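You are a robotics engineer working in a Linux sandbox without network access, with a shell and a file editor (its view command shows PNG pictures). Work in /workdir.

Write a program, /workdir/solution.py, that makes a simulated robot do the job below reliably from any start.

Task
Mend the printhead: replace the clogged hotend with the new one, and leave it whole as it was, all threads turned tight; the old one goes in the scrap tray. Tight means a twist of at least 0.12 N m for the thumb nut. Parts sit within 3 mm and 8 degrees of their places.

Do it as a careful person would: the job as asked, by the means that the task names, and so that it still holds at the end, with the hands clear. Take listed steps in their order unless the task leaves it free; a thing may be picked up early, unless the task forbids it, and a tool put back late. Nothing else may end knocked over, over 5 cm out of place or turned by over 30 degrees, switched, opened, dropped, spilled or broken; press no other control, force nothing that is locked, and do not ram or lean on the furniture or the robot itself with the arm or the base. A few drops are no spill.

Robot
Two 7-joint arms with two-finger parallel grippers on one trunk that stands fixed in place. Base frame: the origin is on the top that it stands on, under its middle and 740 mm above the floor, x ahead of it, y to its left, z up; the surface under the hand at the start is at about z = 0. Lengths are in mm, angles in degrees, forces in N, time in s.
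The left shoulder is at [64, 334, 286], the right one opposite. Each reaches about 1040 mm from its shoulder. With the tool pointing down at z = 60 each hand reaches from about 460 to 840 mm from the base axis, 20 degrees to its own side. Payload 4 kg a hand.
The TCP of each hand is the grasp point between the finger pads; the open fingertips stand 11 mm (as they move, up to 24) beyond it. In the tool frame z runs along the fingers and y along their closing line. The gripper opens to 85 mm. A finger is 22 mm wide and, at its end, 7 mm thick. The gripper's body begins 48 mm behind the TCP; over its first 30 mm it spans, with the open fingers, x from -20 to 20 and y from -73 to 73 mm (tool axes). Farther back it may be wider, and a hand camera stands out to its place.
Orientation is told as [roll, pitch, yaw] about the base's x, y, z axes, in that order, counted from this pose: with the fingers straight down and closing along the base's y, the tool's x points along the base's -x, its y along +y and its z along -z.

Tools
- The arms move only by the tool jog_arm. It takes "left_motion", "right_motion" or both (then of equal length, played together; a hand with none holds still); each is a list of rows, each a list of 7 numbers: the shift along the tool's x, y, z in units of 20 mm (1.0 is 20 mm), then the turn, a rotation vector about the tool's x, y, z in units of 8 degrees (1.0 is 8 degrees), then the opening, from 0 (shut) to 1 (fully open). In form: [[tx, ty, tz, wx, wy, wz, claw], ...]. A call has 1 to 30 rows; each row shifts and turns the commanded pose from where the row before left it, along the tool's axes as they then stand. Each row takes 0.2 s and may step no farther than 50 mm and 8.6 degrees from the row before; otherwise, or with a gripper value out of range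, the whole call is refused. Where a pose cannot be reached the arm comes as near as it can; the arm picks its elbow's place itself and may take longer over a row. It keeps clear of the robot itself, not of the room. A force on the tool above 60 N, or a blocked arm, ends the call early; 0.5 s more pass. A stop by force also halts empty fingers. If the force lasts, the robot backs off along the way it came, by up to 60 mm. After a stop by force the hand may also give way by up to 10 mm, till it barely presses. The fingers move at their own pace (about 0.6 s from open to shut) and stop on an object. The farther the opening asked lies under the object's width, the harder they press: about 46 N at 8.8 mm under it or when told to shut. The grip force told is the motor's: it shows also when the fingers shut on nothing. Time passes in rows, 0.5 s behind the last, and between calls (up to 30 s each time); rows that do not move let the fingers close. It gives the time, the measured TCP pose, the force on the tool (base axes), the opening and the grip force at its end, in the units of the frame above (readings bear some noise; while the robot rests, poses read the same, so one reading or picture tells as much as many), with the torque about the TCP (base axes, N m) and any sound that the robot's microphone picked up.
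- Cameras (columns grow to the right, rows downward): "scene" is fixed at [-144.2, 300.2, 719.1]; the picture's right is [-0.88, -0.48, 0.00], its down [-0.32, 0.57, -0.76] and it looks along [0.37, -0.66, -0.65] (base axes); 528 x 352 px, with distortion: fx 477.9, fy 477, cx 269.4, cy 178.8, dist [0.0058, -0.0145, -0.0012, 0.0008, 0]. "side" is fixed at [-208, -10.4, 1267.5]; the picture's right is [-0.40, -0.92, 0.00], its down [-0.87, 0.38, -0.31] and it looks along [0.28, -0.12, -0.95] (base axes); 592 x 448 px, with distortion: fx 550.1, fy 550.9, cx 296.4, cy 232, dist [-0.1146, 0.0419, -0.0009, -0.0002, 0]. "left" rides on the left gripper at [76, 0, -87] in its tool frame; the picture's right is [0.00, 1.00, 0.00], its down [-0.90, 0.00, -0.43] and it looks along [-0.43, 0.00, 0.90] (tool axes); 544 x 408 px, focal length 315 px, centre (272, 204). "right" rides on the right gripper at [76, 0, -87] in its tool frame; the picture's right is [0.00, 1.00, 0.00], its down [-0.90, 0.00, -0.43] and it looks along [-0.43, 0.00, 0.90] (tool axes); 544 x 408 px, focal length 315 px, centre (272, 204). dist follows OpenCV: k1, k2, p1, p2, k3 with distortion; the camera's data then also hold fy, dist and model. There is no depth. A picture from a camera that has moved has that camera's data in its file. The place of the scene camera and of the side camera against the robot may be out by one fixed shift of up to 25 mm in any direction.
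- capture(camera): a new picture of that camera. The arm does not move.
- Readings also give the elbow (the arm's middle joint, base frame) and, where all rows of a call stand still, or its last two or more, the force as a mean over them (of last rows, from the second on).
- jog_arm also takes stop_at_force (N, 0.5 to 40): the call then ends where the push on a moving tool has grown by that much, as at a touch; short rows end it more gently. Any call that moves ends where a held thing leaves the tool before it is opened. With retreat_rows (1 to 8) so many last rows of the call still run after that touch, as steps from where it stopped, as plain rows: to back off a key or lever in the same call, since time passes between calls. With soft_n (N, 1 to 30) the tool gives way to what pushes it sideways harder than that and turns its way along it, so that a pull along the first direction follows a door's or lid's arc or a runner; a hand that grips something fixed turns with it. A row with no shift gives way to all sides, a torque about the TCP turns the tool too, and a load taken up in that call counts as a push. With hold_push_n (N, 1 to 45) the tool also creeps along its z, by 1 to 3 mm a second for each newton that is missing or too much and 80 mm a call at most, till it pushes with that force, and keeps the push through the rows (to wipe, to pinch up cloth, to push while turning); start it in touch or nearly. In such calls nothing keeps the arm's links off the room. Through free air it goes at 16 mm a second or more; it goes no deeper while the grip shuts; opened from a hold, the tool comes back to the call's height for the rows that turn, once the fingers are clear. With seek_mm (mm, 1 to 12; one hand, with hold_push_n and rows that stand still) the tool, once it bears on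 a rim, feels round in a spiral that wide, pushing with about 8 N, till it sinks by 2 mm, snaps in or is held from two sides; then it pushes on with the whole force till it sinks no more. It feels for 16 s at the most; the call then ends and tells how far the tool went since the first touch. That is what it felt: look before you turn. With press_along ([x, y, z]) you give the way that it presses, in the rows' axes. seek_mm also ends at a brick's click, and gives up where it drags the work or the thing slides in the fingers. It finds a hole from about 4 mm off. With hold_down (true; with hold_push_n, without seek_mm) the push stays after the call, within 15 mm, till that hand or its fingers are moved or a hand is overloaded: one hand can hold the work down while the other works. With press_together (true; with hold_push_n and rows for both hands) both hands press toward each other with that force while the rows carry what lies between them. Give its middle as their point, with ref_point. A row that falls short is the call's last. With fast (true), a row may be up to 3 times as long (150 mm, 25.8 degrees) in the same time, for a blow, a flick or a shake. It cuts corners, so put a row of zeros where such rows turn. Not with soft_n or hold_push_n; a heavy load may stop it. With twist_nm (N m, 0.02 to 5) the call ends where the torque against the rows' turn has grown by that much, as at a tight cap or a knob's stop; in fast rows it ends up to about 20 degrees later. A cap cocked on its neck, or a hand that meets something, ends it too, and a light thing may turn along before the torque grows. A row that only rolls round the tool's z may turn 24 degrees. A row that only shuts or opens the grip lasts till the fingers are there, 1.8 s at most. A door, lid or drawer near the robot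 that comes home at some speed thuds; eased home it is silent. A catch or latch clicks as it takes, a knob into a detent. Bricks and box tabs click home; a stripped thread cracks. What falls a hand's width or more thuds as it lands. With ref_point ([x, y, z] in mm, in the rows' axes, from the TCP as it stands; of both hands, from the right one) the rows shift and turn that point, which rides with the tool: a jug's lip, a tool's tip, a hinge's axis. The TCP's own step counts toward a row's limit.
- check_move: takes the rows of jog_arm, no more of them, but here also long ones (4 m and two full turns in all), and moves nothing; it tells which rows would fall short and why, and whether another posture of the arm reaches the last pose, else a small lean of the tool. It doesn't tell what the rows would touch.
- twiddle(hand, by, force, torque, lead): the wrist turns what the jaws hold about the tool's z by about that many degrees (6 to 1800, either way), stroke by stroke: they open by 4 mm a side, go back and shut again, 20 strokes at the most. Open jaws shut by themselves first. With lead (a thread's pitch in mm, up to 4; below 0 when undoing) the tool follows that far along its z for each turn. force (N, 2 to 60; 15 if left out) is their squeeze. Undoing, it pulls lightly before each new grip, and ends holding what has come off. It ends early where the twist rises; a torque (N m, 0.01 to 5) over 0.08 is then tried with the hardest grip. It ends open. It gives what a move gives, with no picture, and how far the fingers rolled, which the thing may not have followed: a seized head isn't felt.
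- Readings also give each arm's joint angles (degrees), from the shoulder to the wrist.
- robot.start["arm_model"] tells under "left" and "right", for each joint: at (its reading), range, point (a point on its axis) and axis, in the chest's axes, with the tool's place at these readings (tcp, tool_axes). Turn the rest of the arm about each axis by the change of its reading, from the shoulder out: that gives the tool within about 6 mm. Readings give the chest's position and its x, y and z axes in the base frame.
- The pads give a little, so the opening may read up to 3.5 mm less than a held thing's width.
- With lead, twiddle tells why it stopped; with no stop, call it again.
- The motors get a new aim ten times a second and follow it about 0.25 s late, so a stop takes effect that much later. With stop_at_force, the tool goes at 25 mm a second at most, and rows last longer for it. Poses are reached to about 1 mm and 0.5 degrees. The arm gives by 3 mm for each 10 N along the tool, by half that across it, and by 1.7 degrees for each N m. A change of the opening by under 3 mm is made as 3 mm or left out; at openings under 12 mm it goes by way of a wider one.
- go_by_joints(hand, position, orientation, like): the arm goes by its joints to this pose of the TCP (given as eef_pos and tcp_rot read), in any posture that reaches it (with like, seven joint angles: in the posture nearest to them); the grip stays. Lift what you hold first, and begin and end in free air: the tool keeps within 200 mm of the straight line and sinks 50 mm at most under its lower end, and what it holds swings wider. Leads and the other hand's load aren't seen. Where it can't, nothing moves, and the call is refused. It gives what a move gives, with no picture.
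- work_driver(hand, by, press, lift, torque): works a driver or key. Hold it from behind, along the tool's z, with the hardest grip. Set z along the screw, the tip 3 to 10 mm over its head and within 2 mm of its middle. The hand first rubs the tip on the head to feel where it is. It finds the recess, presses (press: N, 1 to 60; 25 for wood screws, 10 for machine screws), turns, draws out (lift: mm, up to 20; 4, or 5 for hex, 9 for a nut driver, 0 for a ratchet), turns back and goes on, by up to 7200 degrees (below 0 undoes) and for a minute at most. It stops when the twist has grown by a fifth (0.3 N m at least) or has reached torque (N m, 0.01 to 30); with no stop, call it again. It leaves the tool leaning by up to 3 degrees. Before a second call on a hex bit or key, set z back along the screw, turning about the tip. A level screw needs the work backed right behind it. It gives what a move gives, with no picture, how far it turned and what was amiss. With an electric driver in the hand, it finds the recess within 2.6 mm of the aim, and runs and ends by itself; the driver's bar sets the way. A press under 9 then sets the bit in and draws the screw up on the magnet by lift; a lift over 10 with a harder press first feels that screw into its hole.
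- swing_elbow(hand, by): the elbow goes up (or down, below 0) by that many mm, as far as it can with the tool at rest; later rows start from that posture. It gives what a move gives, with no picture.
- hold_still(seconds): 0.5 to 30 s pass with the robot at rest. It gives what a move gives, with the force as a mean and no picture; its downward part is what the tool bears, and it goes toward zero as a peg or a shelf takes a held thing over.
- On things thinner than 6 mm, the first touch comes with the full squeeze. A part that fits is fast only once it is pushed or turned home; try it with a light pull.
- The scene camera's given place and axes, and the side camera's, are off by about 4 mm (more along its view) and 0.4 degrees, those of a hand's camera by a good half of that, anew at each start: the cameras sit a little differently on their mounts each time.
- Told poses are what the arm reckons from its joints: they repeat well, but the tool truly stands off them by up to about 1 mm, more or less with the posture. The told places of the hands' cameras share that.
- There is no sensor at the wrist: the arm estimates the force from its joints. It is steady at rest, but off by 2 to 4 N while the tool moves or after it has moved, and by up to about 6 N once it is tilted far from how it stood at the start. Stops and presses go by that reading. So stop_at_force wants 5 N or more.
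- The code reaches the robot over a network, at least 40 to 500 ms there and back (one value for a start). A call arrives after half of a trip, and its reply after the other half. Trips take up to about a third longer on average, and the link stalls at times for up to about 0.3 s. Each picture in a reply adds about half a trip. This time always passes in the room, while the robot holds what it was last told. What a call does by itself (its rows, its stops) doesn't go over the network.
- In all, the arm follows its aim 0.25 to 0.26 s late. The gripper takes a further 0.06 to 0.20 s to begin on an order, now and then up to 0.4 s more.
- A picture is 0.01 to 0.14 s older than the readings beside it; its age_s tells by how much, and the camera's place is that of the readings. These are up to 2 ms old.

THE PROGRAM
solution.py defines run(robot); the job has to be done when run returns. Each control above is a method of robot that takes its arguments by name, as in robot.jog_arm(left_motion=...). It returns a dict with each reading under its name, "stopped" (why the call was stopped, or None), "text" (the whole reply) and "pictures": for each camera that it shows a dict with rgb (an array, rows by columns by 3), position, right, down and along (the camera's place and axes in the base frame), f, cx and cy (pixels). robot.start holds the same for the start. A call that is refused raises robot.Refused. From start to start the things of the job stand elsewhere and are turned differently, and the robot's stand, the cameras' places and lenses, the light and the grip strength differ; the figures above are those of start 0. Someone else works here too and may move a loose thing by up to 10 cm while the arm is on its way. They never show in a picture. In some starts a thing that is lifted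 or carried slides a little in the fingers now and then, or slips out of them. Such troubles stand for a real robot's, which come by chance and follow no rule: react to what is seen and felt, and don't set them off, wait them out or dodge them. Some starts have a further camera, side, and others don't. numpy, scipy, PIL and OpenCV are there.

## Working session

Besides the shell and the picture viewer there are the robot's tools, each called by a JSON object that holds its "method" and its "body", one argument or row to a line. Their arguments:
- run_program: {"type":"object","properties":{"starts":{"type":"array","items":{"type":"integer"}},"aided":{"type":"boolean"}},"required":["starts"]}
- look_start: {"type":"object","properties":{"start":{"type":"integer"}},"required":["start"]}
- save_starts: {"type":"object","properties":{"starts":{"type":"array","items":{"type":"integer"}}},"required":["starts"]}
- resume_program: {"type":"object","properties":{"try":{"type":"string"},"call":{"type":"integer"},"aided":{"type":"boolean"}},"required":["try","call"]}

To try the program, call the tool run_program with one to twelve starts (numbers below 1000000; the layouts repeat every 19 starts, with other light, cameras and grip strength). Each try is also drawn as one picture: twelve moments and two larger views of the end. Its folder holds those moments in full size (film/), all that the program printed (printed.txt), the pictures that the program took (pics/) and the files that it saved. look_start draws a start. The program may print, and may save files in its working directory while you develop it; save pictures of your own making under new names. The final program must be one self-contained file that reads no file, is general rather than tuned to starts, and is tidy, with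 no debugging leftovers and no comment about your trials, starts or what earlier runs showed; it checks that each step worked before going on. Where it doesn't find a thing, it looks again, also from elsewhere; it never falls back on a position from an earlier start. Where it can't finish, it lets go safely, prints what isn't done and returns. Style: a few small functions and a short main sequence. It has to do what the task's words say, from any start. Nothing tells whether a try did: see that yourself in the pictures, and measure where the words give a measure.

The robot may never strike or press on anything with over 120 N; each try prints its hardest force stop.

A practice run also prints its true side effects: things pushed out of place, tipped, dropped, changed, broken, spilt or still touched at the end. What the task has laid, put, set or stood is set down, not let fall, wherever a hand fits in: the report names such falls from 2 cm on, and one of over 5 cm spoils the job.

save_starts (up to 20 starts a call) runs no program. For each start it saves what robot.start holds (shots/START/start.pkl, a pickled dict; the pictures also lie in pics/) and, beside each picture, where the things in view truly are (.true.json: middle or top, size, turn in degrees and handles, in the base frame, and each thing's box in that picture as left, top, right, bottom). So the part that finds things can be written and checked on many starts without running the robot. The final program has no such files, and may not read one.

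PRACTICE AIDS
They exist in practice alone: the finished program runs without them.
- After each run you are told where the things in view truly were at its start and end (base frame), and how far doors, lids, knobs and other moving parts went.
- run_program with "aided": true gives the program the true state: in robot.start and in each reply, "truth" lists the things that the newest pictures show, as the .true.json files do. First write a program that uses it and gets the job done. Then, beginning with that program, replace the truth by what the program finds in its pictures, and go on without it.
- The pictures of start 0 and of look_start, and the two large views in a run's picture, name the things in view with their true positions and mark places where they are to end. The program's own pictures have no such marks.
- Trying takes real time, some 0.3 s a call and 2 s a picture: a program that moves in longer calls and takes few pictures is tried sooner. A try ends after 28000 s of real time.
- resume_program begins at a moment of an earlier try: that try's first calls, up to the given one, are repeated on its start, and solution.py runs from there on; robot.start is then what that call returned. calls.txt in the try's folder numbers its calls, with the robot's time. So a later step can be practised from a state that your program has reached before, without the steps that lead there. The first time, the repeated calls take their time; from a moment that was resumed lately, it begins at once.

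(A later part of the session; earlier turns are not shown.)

{"method": "run_program", "body": {
  "starts": [246,247,248,249,250,251,252,253,254,255,256,257],
  "aided": false
}}

```text
start 246: the program ran to its end; ended at 1584 s after 933 calls; force stops 0; side effects: none; picture: runs/038_start246/film.png
truly, at the start (base frame, mm): new hotend middle [155.0, -289.0, 7.0], turned -166.0 degrees; fan cover middle [170.0, -100.0, 61.0], turned -90.0 degrees; thumb nut middle [170.0, -66.0, 72.0], turned -90.0 degrees; thumb nut middle [170.0, -134.0, 72.0], turned -90.0 degrees; clogged hotend middle [158.0, -100.0, 43.0], turned -90.0 degrees; scrap top [260.0, -281.0, 4.0], turned -73.0 degrees; leaflet middle [481.0, -163.0, 133.0], turned -92.0 degrees; tape measure middle [520.0, 200.0, 33.0], turned 82.0 degrees; parts rest middle [259.0, 80.0, 6.0], turned -125.0 degrees; scrap tray middle [260.0, -281.0, 11.0], turned -73.0 degrees
truly, at the end (base frame, mm): new hotend middle [159.0, -100.0, 43.0], turned -90.0 degrees; hotend clamp middle [171.0, -99.0, 53.0], turned -90.0 degrees; fan cover middle [170.0, -100.0, 61.0], turned -90.0 degrees; thumb nut middle [170.0, -66.0, 73.0], turned 144.0 degrees; thumb nut middle [170.0, -134.0, 72.0], turned 58.0 degrees; clogged hotend middle [260.0, -279.0, 11.0], turned 152.0 degrees; scrap top [260.0, -281.0, 4.0], turned -73.0 degrees; parts rest middle [259.0, 80.0, 6.0], turned -125.0 degrees; black plug middle [170.0, 411.0, 6.0], turned -90.0 degrees
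trying again: the left arm was stopped (stopped in row 5 (left hand): the held thing left the tool; the commanded pose is now the measured one)
trying again: the left arm was stopped (stopped in row 10 (left hand): the held thing left the tool; the commanded pose is now the measured one)
trying again: the right thumb nut did not catch its thread

start 247: the program ran to its end; ended at 975 s after 679 calls; force stops 0; side effects: none; picture: runs/038_start247/film.png
truly, at the start (base frame, mm): new hotend middle [70.0, -163.0, 7.0], turned -57.0 degrees; fan cover middle [170.0, -100.0, 61.0], turned -90.0 degrees; thumb nut middle [170.0, -66.0, 72.0], turned -90.0 degrees; thumb nut middle [170.0, -134.0, 72.0], turned -90.0 degrees; clogged hotend middle [158.0, -100.0, 43.0], turned -90.0 degrees; scrap top [190.0, -301.0, 4.0], turned -68.0 degrees; leaflet middle [416.0, -192.0, 133.0], turned -98.0 degrees; scrap tray middle [190.0, -301.0, 11.0], turned -68.0 degrees; tape measure middle [520.0, 200.0, 33.0], turned 82.0 degrees
truly, at the end (base frame, mm): new hotend middle [159.0, -100.0, 43.0], turned -90.0 degrees; hotend clamp middle [170.0, -100.0, 53.0], turned -90.0 degrees; fan cover middle [171.0, -100.0, 61.0], turned -90.0 degrees; thumb nut middle [170.0, -66.0, 73.0], turned 139.0 degrees; thumb nut middle [170.0, -134.0, 72.0], turned -22.0 degrees; clogged hotend middle [191.0, -302.0, 11.0], turned 158.0 degrees; scrap top [190.0, -301.0, 4.0], turned -68.0 degrees; black plug middle [170.0, 411.0, 6.0], turned -90.0 degrees; parts rest middle [169.0, 47.0, 6.0], turned -108.0 degrees

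start 248: the program ran to its end; ended at 1103 s after 675 calls; force stops 0; side effects: none; picture: runs/038_start248/film.png
truly, at the start (base frame, mm): new hotend middle [80.0, -166.0, 7.0], turned -160.0 degrees; fan cover middle [120.0, -50.0, 61.0], turned -90.0 degrees; thumb nut middle [120.0, -16.0, 72.0], turned -90.0 degrees; thumb nut middle [120.0, -84.0, 72.0], turned -90.0 degrees; scrap top [186.0, -219.0, 4.0], turned -96.0 degrees; leaflet middle [364.0, -152.0, 133.0], turned -93.0 degrees; tape measure middle [470.0, 250.0, 33.0], turned 82.0 degrees; scrap tray middle [186.0, -219.0, 11.0], turned -96.0 degrees
truly, at the end (base frame, mm): new hotend middle [108.0, -49.0, 43.0], turned -91.0 degrees; hotend clamp middle [120.0, -51.0, 53.0], turned -90.0 degrees; fan cover middle [121.0, -51.0, 61.0], turned -90.0 degrees; thumb nut middle [120.0, -16.0, 73.0], turned 1.0 degrees; thumb nut middle [120.0, -84.0, 72.0], turned -26.0 degrees; clogged hotend middle [184.0, -220.0, 11.0], turned 84.0 degrees; scrap top [186.0, -220.0, 4.0], turned -96.0 degrees; tape measure middle [470.0, 250.0, 33.0], turned 82.0 degrees

start 249: the program ran to its end; ended at 1140 s after 705 calls; force stops 0; side effects: none; picture: runs/038_start249/film.png
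truly, at the start (base frame, mm): new hotend middle [133.0, -262.0, 7.0], turned -17.0 degrees; hotend clamp middle [170.0, -100.0, 52.0], turned -90.0 degrees; fan cover middle [170.0, -100.0, 61.0], turned -90.0 degrees; thumb nut middle [170.0, -66.0, 72.0], turned -90.0 degrees; thumb nut middle [170.0, -134.0, 72.0], turned -90.0 degrees; clogged hotend middle [158.0, -100.0, 43.0], turned -90.0 degrees; scrap top [243.0, -329.0, 4.0], turned -98.0 degrees; leaflet middle [453.0, -106.0, 133.0], turned -98.0 degrees; parts rest middle [210.0, 115.0, 6.0], turned -125.0 degrees; scrap tray middle [243.0, -329.0, 11.0], turned -98.0 degrees; tape measure middle [520.0, 200.0, 33.0], turned 82.0 degrees
truly, at the end (base frame, mm): new hotend middle [158.0, -99.0, 43.0], turned -90.0 degrees; hotend clamp middle [170.0, -101.0, 53.0], turned -90.0 degrees; fan cover middle [170.0, -100.0, 61.0], turned -90.0 degrees; thumb nut middle [170.0, -66.0, 73.0], turned 149.0 degrees; thumb nut middle [170.0, -134.0, 72.0], turned -29.0 degrees; clogged hotend middle [243.0, -327.0, 11.0], turned 127.0 degrees; scrap top [243.0, -329.0, 4.0], turned -98.0 degrees; parts rest middle [210.0, 115.0, 6.0], turned -125.0 degrees; black plug middle [170.0, 411.0, 6.0], turned -90.0 degrees

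start 250: the program ran to its end; ended at 1013 s after 695 calls; force stops 0; side effects: none; picture: runs/038_start250/film.png
truly, at the start (base frame, mm): new hotend middle [39.0, -120.0, 7.0], turned 112.0 degrees; fan cover middle [170.0, -100.0, 61.0], turned -90.0 degrees; thumb nut middle [170.0, -66.0, 72.0], turned -90.0 degrees; thumb nut middle [170.0, -134.0, 72.0], turned -90.0 degrees; clogged hotend middle [158.0, -100.0, 43.0], turned -90.0 degrees; scrap top [178.0, -251.0, 4.0], turned -174.0 degrees; leaflet middle [397.0, -92.0, 133.0], turned -92.0 degrees; tape measure middle [520.0, 200.0, 33.0], turned 82.0 degrees
truly, at the end (base frame, mm): new hotend middle [159.0, -100.0, 43.0], turned -90.0 degrees; hotend clamp middle [170.0, -100.0, 52.0], turned -90.0 degrees; fan cover middle [170.0, -100.0, 61.0], turned -90.0 degrees; thumb nut middle [170.0, -66.0, 73.0], turned 134.0 degrees; thumb nut middle [170.0, -134.0, 72.0], turned -7.0 degrees; clogged hotend middle [177.0, -251.0, 11.0], turned -85.0 degrees; scrap top [178.0, -252.0, 4.0], turned -174.0 degrees; black plug middle [170.0, 411.0, 6.0], turned -90.0 degrees; parts rest middle [160.0, 29.0, 6.0], turned -74.0 degrees
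trying again: the left arm was stopped (stopped in row 4 (left hand): the held thing left the tool; the commanded pose is now the measured one)

start 251: the program ran to its end; ended at 1735 s after 1082 calls; force stops 0; side effects: none; picture: runs/038_start251/film.png
truly, at the start (base frame, mm): new hotend middle [241.0, -589.0, 7.0], turned -69.0 degrees; fan cover middle [170.0, -300.0, 61.0], turned -90.0 degrees; thumb nut middle [170.0, -266.0, 72.0], turned -90.0 degrees; thumb nut middle [170.0, -334.0, 72.0], turned -90.0 degrees; clogged hotend middle [158.0, -300.0, 43.0], turned -90.0 degrees; scrap top [298.0, -430.0, 4.0], turned 4.0 degrees; tape measure middle [520.0, 0.0, 33.0], turned 82.0 degrees; leaflet middle [503.0, -329.0, 133.0], turned -89.0 degrees; parts rest middle [213.0, -153.0, 6.0], turned -106.0 degrees; scrap tray middle [298.0, -430.0, 11.0], turned 4.0 degrees
truly, at the end (base frame, mm): new hotend middle [159.0, -300.0, 43.0], turned -90.0 degrees; hotend clamp middle [170.0, -301.0, 52.0], turned -90.0 degrees; fan cover middle [170.0, -300.0, 61.0], turned -90.0 degrees; thumb nut middle [170.0, -266.0, 73.0], turned 32.0 degrees; thumb nut middle [170.0, -334.0, 72.0], turned -120.0 degrees; clogged hotend middle [295.0, -429.0, 11.0], turned 48.0 degrees; scrap top [298.0, -430.0, 4.0], turned 4.0 degrees

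start 252: the program ran to its end; ended at 1103 s after 677 calls; force stops 0; side effects: none; picture: runs/038_start252/film.png
truly, at the start (base frame, mm): new hotend middle [56.0, -130.0, 7.0], turned -94.0 degrees; fan cover middle [170.0, -100.0, 61.0], turned -90.0 degrees; thumb nut middle [170.0, -66.0, 72.0], turned -90.0 degrees; thumb nut middle [170.0, -134.0, 72.0], turned -90.0 degrees; clogged hotend middle [158.0, -100.0, 43.0], turned -90.0 degrees; scrap top [195.0, -277.0, 4.0], turned -109.0 degrees; leaflet middle [446.0, -200.0, 133.0], turned -97.0 degrees; tape measure middle [520.0, 200.0, 33.0], turned 82.0 degrees; scrap tray middle [195.0, -277.0, 11.0], turned -109.0 degrees
truly, at the end (base frame, mm): new hotend middle [159.0, -100.0, 43.0], turned -90.0 degrees; hotend clamp middle [170.0, -100.0, 53.0], turned -90.0 degrees; fan cover middle [170.0, -99.0, 61.0], turned -90.0 degrees; thumb nut middle [170.0, -66.0, 73.0], turned 142.0 degrees; thumb nut middle [170.0, -134.0, 72.0], turned -18.0 degrees; clogged hotend middle [198.0, -276.0, 11.0], turned 71.0 degrees; scrap top [195.0, -277.0, 4.0], turned -109.0 degrees; parts rest middle [249.0, 103.0, 6.0], turned -101.0 degrees

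start 253: the program ran to its end; ended at 948 s after 700 calls; force stops 0; side effects: none; picture: runs/038_start253/film.png
truly, at the start (base frame, mm): new hotend middle [105.0, -215.0, 7.0], turned -136.0 degrees; fan cover middle [170.0, -100.0, 61.0], turned -90.0 degrees; thumb nut middle [170.0, -66.0, 72.0], turned -90.0 degrees; thumb nut middle [170.0, -134.0, 72.0], turned -90.0 degrees; clogged hotend middle [158.0, -100.0, 43.0], turned -90.0 degrees; scrap top [219.0, -249.0, 4.0], turned -115.0 degrees; leaflet middle [450.0, -194.0, 133.0], turned -85.0 degrees; tape measure middle [520.0, 200.0, 33.0], turned 82.0 degrees; parts rest middle [263.0, 103.0, 6.0], turned -107.0 degrees
truly, at the end (base frame, mm): new hotend middle [158.0, -100.0, 43.0], turned -90.0 degrees; hotend clamp middle [171.0, -99.0, 53.0], turned -90.0 degrees; fan cover middle [171.0, -100.0, 61.0], turned -90.0 degrees; thumb nut middle [170.0, -66.0, 73.0], turned 137.0 degrees; thumb nut middle [170.0, -134.0, 72.0], turned -23.0 degrees; clogged hotend middle [217.0, -249.0, 11.0], turned 65.0 degrees; scrap top [219.0, -249.0, 4.0], turned -115.0 degrees; parts rest middle [263.0, 103.0, 6.0], turned -107.0 degrees; black plug middle [170.0, 411.0, 6.0], turned -90.0 degrees

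start 254: the program ran to its end; ended at 1534 s after 1061 calls; force stops 0; side effects: none; picture: runs/038_start254/film.png
truly, at the start (base frame, mm): new hotend middle [66.0, -590.0, 7.0], turned 110.0 degrees; hotend clamp middle [170.0, -300.0, 52.0], turned -90.0 degrees; fan cover middle [170.0, -300.0, 61.0], turned -90.0 degrees; thumb nut middle [170.0, -266.0, 72.0], turned -90.0 degrees; thumb nut middle [170.0, -334.0, 72.0], turned -90.0 degrees; clogged hotend middle [158.0, -300.0, 43.0], turned -90.0 degrees; scrap top [220.0, -494.0, 4.0], turned 82.0 degrees; leaflet middle [465.0, -355.0, 133.0], turned -75.0 degrees; tape measure middle [520.0, 0.0, 33.0], turned 82.0 degrees; scrap tray middle [220.0, -494.0, 11.0], turned 82.0 degrees
truly, at the end (base frame, mm): new hotend middle [159.0, -300.0, 43.0], turned -90.0 degrees; hotend clamp middle [171.0, -299.0, 52.0], turned -90.0 degrees; fan cover middle [171.0, -299.0, 61.0], turned -90.0 degrees; thumb nut middle [170.0, -266.0, 73.0], turned 34.0 degrees; thumb nut middle [170.0, -334.0, 72.0], turned -122.0 degrees; clogged hotend middle [221.0, -477.0, 11.0], turned -8.0 degrees; scrap top [220.0, -494.0, 4.0], turned 82.0 degrees; black plug middle [170.0, 211.0, 6.0], turned -90.0 degrees; black plug middle [170.0, 259.0, 6.0], turned -90.0 degrees; scrap tray middle [220.0, -494.0, 11.0], turned 82.0 degrees; black lead middle [49.0, 235.0, 3.0]

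start 255: the program ran to its end; ended at 1029 s after 740 calls; force stops 0; side effects: none; picture: runs/038_start255/film.png
truly, at the start (base frame, mm): new hotend middle [105.0, -229.0, 7.0], turned 66.0 degrees; fan cover middle [170.0, -100.0, 61.0], turned -90.0 degrees; thumb nut middle [170.0, -66.0, 72.0], turned -90.0 degrees; thumb nut middle [170.0, -134.0, 72.0], turned -90.0 degrees; clogged hotend middle [158.0, -100.0, 43.0], turned -90.0 degrees; scrap top [224.0, -346.0, 4.0], turned -111.0 degrees; leaflet middle [418.0, -86.0, 133.0], turned -89.0 degrees; scrap tray middle [224.0, -346.0, 11.0], turned -111.0 degrees
truly, at the end (base frame, mm): new hotend middle [158.0, -100.0, 43.0], turned -90.0 degrees; hotend clamp middle [170.0, -99.0, 53.0], turned -90.0 degrees; fan cover middle [170.0, -99.0, 61.0], turned -90.0 degrees; thumb nut middle [170.0, -66.0, 73.0], turned 128.0 degrees; thumb nut middle [170.0, -134.0, 72.0], turned -15.0 degrees; clogged hotend middle [225.0, -344.0, 11.0], turned 114.0 degrees; scrap top [224.0, -346.0, 4.0], turned -111.0 degrees; parts rest middle [156.0, 65.0, 6.0], turned -79.0 degrees; black plug middle [170.0, 411.0, 6.0], turned -90.0 degrees
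trying again: the new hotend does not go down into its place

start 256: the program ran to its end; ended at 1071 s after 642 calls; force stops 0; side effects: none; picture: runs/038_start256/film.png
truly, at the start (base frame, mm): new hotend middle [14.0, -178.0, 7.0], turned 10.0 degrees; fan cover middle [170.0, -50.0, 61.0], turned -90.0 degrees; thumb nut middle [170.0, -16.0, 72.0], turned -90.0 degrees; thumb nut middle [170.0, -84.0, 72.0], turned -90.0 degrees; clogged hotend middle [158.0, -50.0, 43.0], turned -90.0 degrees; scrap top [189.0, -259.0, 4.0], turned -63.0 degrees; leaflet middle [499.0, -33.0, 133.0], turned -96.0 degrees; tape measure middle [520.0, 250.0, 33.0], turned 82.0 degrees; parts rest middle [223.0, 56.0, 6.0], turned -91.0 degrees
truly, at the end (base frame, mm): new hotend middle [158.0, -50.0, 43.0], turned -91.0 degrees; hotend clamp middle [169.0, -51.0, 52.0], turned -90.0 degrees; fan cover middle [170.0, -51.0, 61.0], turned -90.0 degrees; thumb nut middle [170.0, -16.0, 72.0], turned 165.0 degrees; thumb nut middle [170.0, -84.0, 72.0], turned 69.0 degrees; clogged hotend middle [189.0, -257.0, 11.0], turned 72.0 degrees; scrap top [189.0, -259.0, 4.0], turned -63.0 degrees; parts rest middle [223.0, 56.0, 6.0], turned -91.0 degrees

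start 257: the program ran to its end; ended at 969 s after 704 calls; force stops 0; side effects: none; picture: runs/038_start257/film.png
truly, at the start (base frame, mm): new hotend middle [69.0, -165.0, 7.0], turned -95.0 degrees; hotend clamp middle [170.0, -100.0, 52.0], turned -90.0 degrees; fan cover middle [170.0, -100.0, 61.0], turned -90.0 degrees; thumb nut middle [170.0, -66.0, 72.0], turned -90.0 degrees; thumb nut middle [170.0, -134.0, 72.0], turned -90.0 degrees; clogged hotend middle [158.0, -100.0, 43.0], turned -90.0 degrees; scrap top [243.0, -268.0, 4.0], turned -121.0 degrees; leaflet middle [488.0, -154.0, 133.0], turned -95.0 degrees; parts rest middle [267.0, 52.0, 6.0], turned -63.0 degrees; scrap tray middle [243.0, -268.0, 11.0], turned -121.0 degrees
truly, at the end (base frame, mm): new hotend middle [158.0, -100.0, 43.0], turned -90.0 degrees; hotend clamp middle [170.0, -99.0, 53.0], turned -90.0 degrees; fan cover middle [171.0, -100.0, 61.0], turned -90.0 degrees; thumb nut middle [170.0, -66.0, 73.0], turned 138.0 degrees; thumb nut middle [170.0, -134.0, 72.0], turned -15.0 degrees; clogged hotend middle [244.0, -269.0, 11.0], turned -31.0 degrees; scrap top [243.0, -268.0, 4.0], turned -121.0 degrees; parts rest middle [267.0, 52.0, 6.0], turned -63.0 degrees; black plug middle [170.0, 411.0, 6.0], turned -90.0 degrees
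trying again: the left thumb nut is not in the fingers
```

```bash
cd /workdir; md5sum solution.py runs/038_start246/solution.py runs/038_start257/solution.py; grep -l Stopped runs/038_start*/printed.txt
python - <<'E'
import cv2,glob,numpy as np
ims=[]
for d in sorted(glob.glob('/workdir/runs/038_start*')):
    im=cv2.resize(cv2.imread(sorted(glob.glob(d+'/film/*.png'))[-1]),(480,320),interpolation=cv2.INTER_AREA)
    cv2.putText(im,d[-3:],(4,20),0,.7,(255,255,255),2); ims.append(im)
cv2.imwrite('/workdir/v/ends038.png',np.vstack([np.hstack(ims[i:i+4]) for i in range(0,12,4)]))
E
for d in runs/035_start2*; do [ -f $d/log.txt ] && { echo -n "${d##*t} accepted twists: "; grep '< felt_twist' $d/log.txt | awk '$4>=0.12{printf "%.2f ", $4}'; echo; }; done
```

```text
399543492e83a8803a6d348910c6da2f  solution.py
399543492e83a8803a6d348910c6da2f  runs/038_start246/solution.py
399543492e83a8803a6d348910c6da2f  runs/038_start257/solution.py
227 accepted twists: 0.19 0.29 0.21 0.29 
235 accepted twists: 0.27 0.24 0.14 0.16 
236 accepted twists: 0.37 0.16 0.26 0.14 
237 accepted twists: 0.13 0.14 0.19 0.21 
238 accepted twists: 0.24 0.26 0.13 0.40 
239 accepted twists: 0.18 0.23 0.25 0.26 
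240 accepted twists: 0.40 0.30 0.15 0.40 
241 accepted twists: 0.13 0.22 0.23 0.23 
242 accepted twists: 0.21 0.17 0.32 0.14 
243 accepted twists: 0.18 0.19 0.21 0.22 
244 accepted twists: 0.21 0.26 0.22 0.22 
```

View /workdir/v/ends038.png

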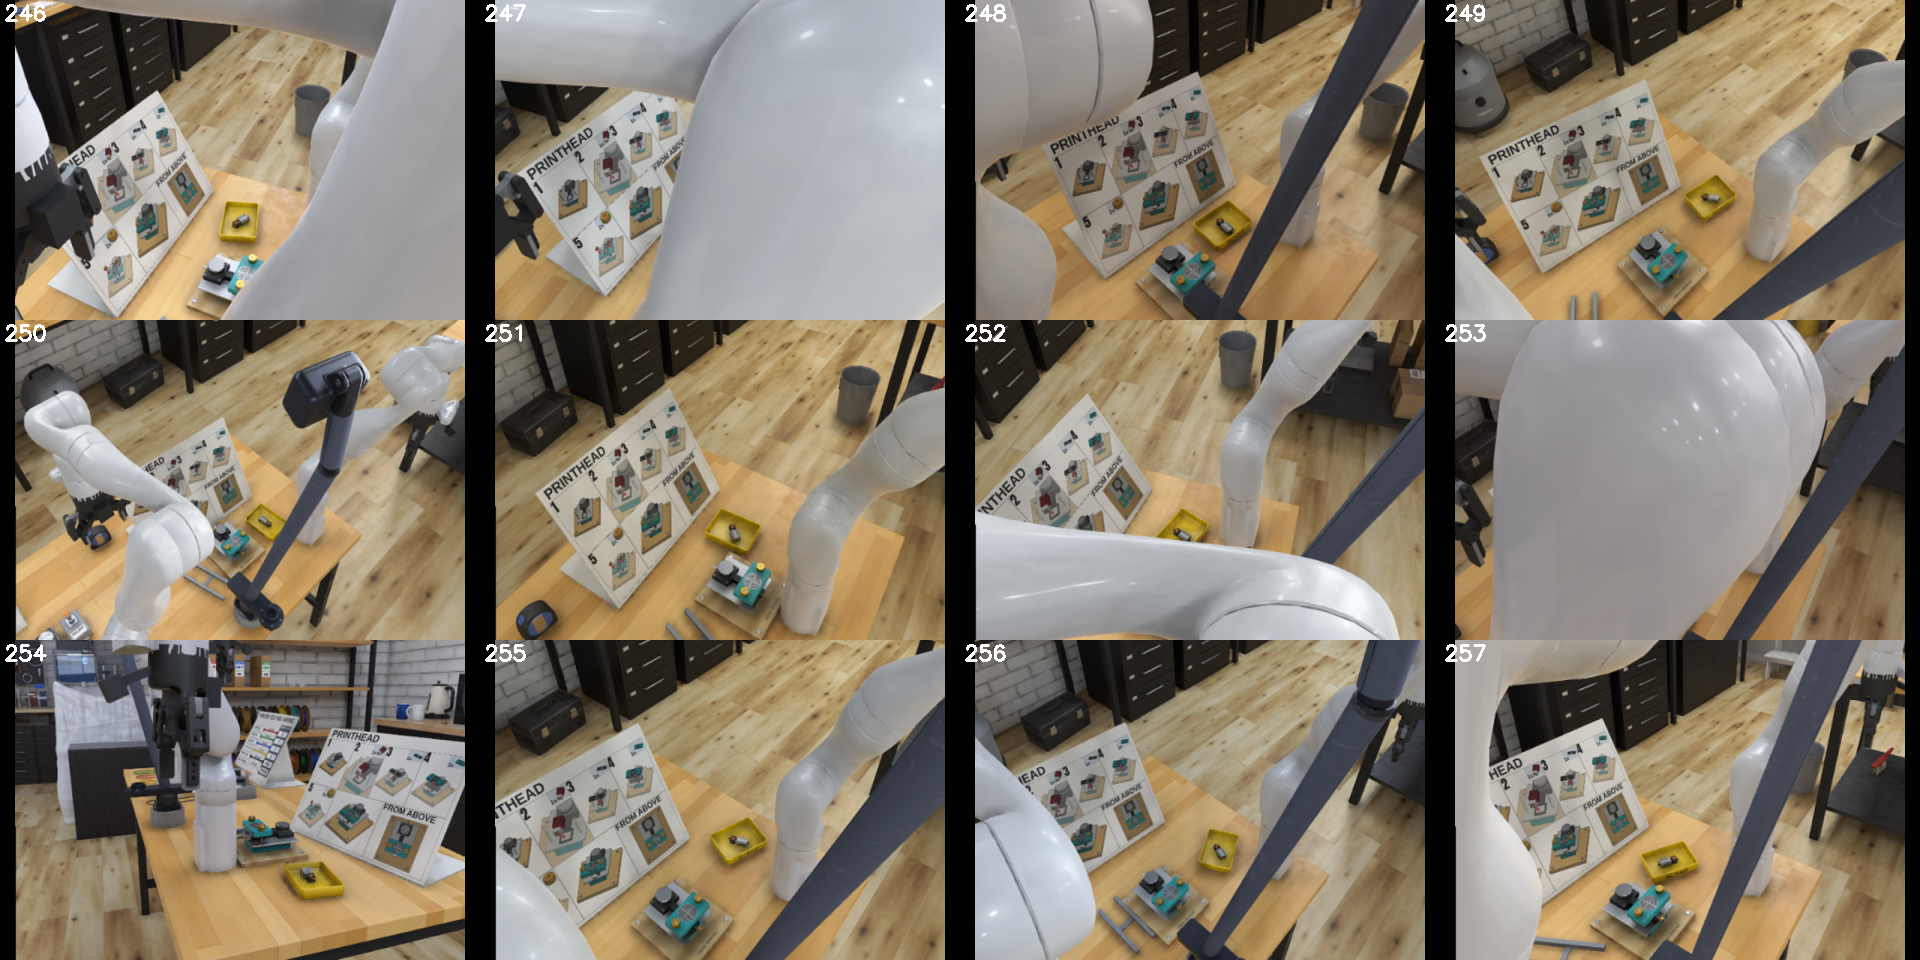

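View /workdir/runs/038_start246/film.png

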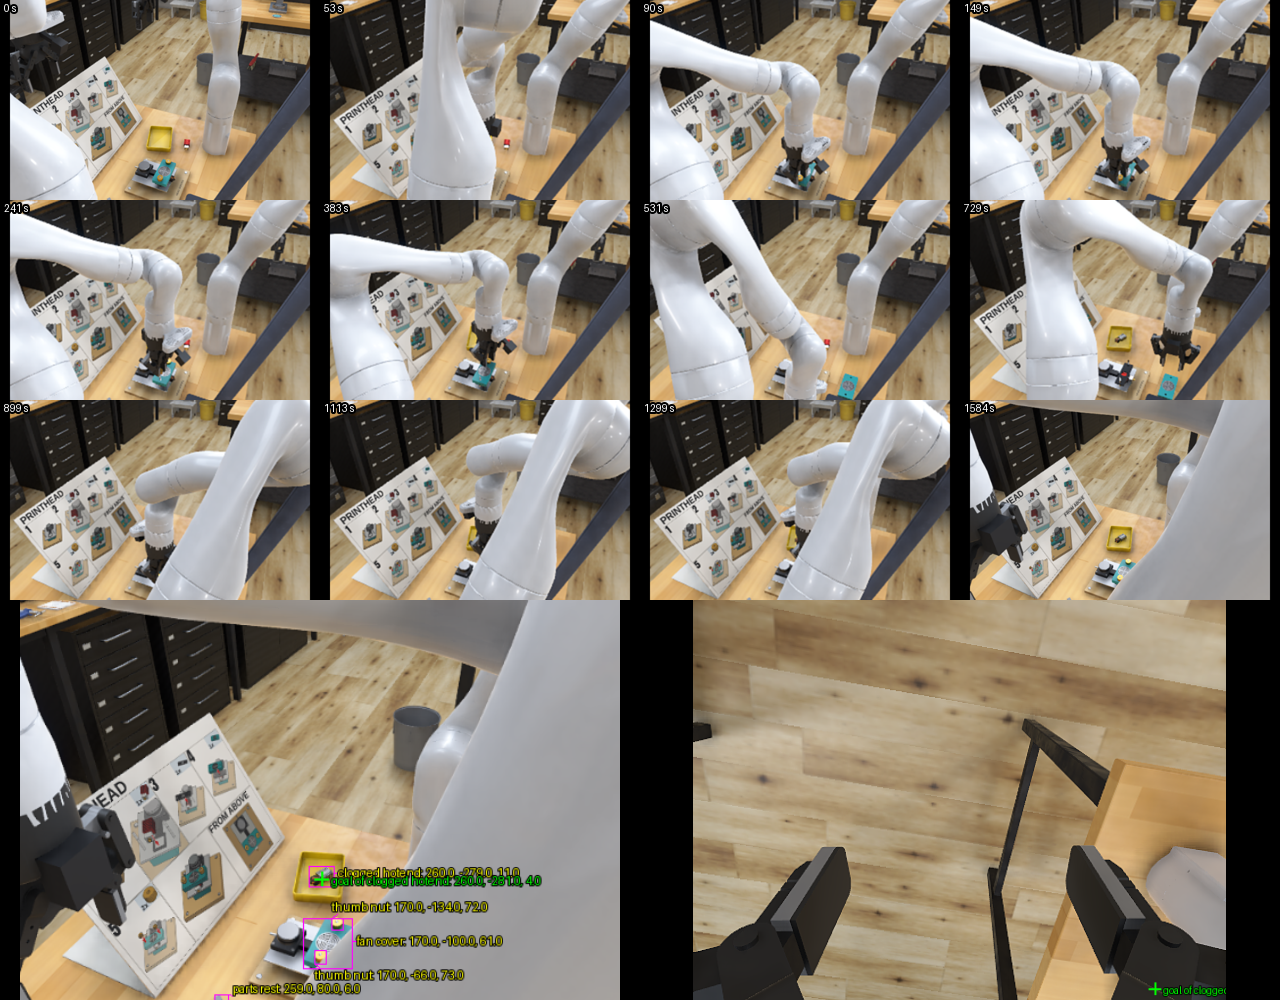

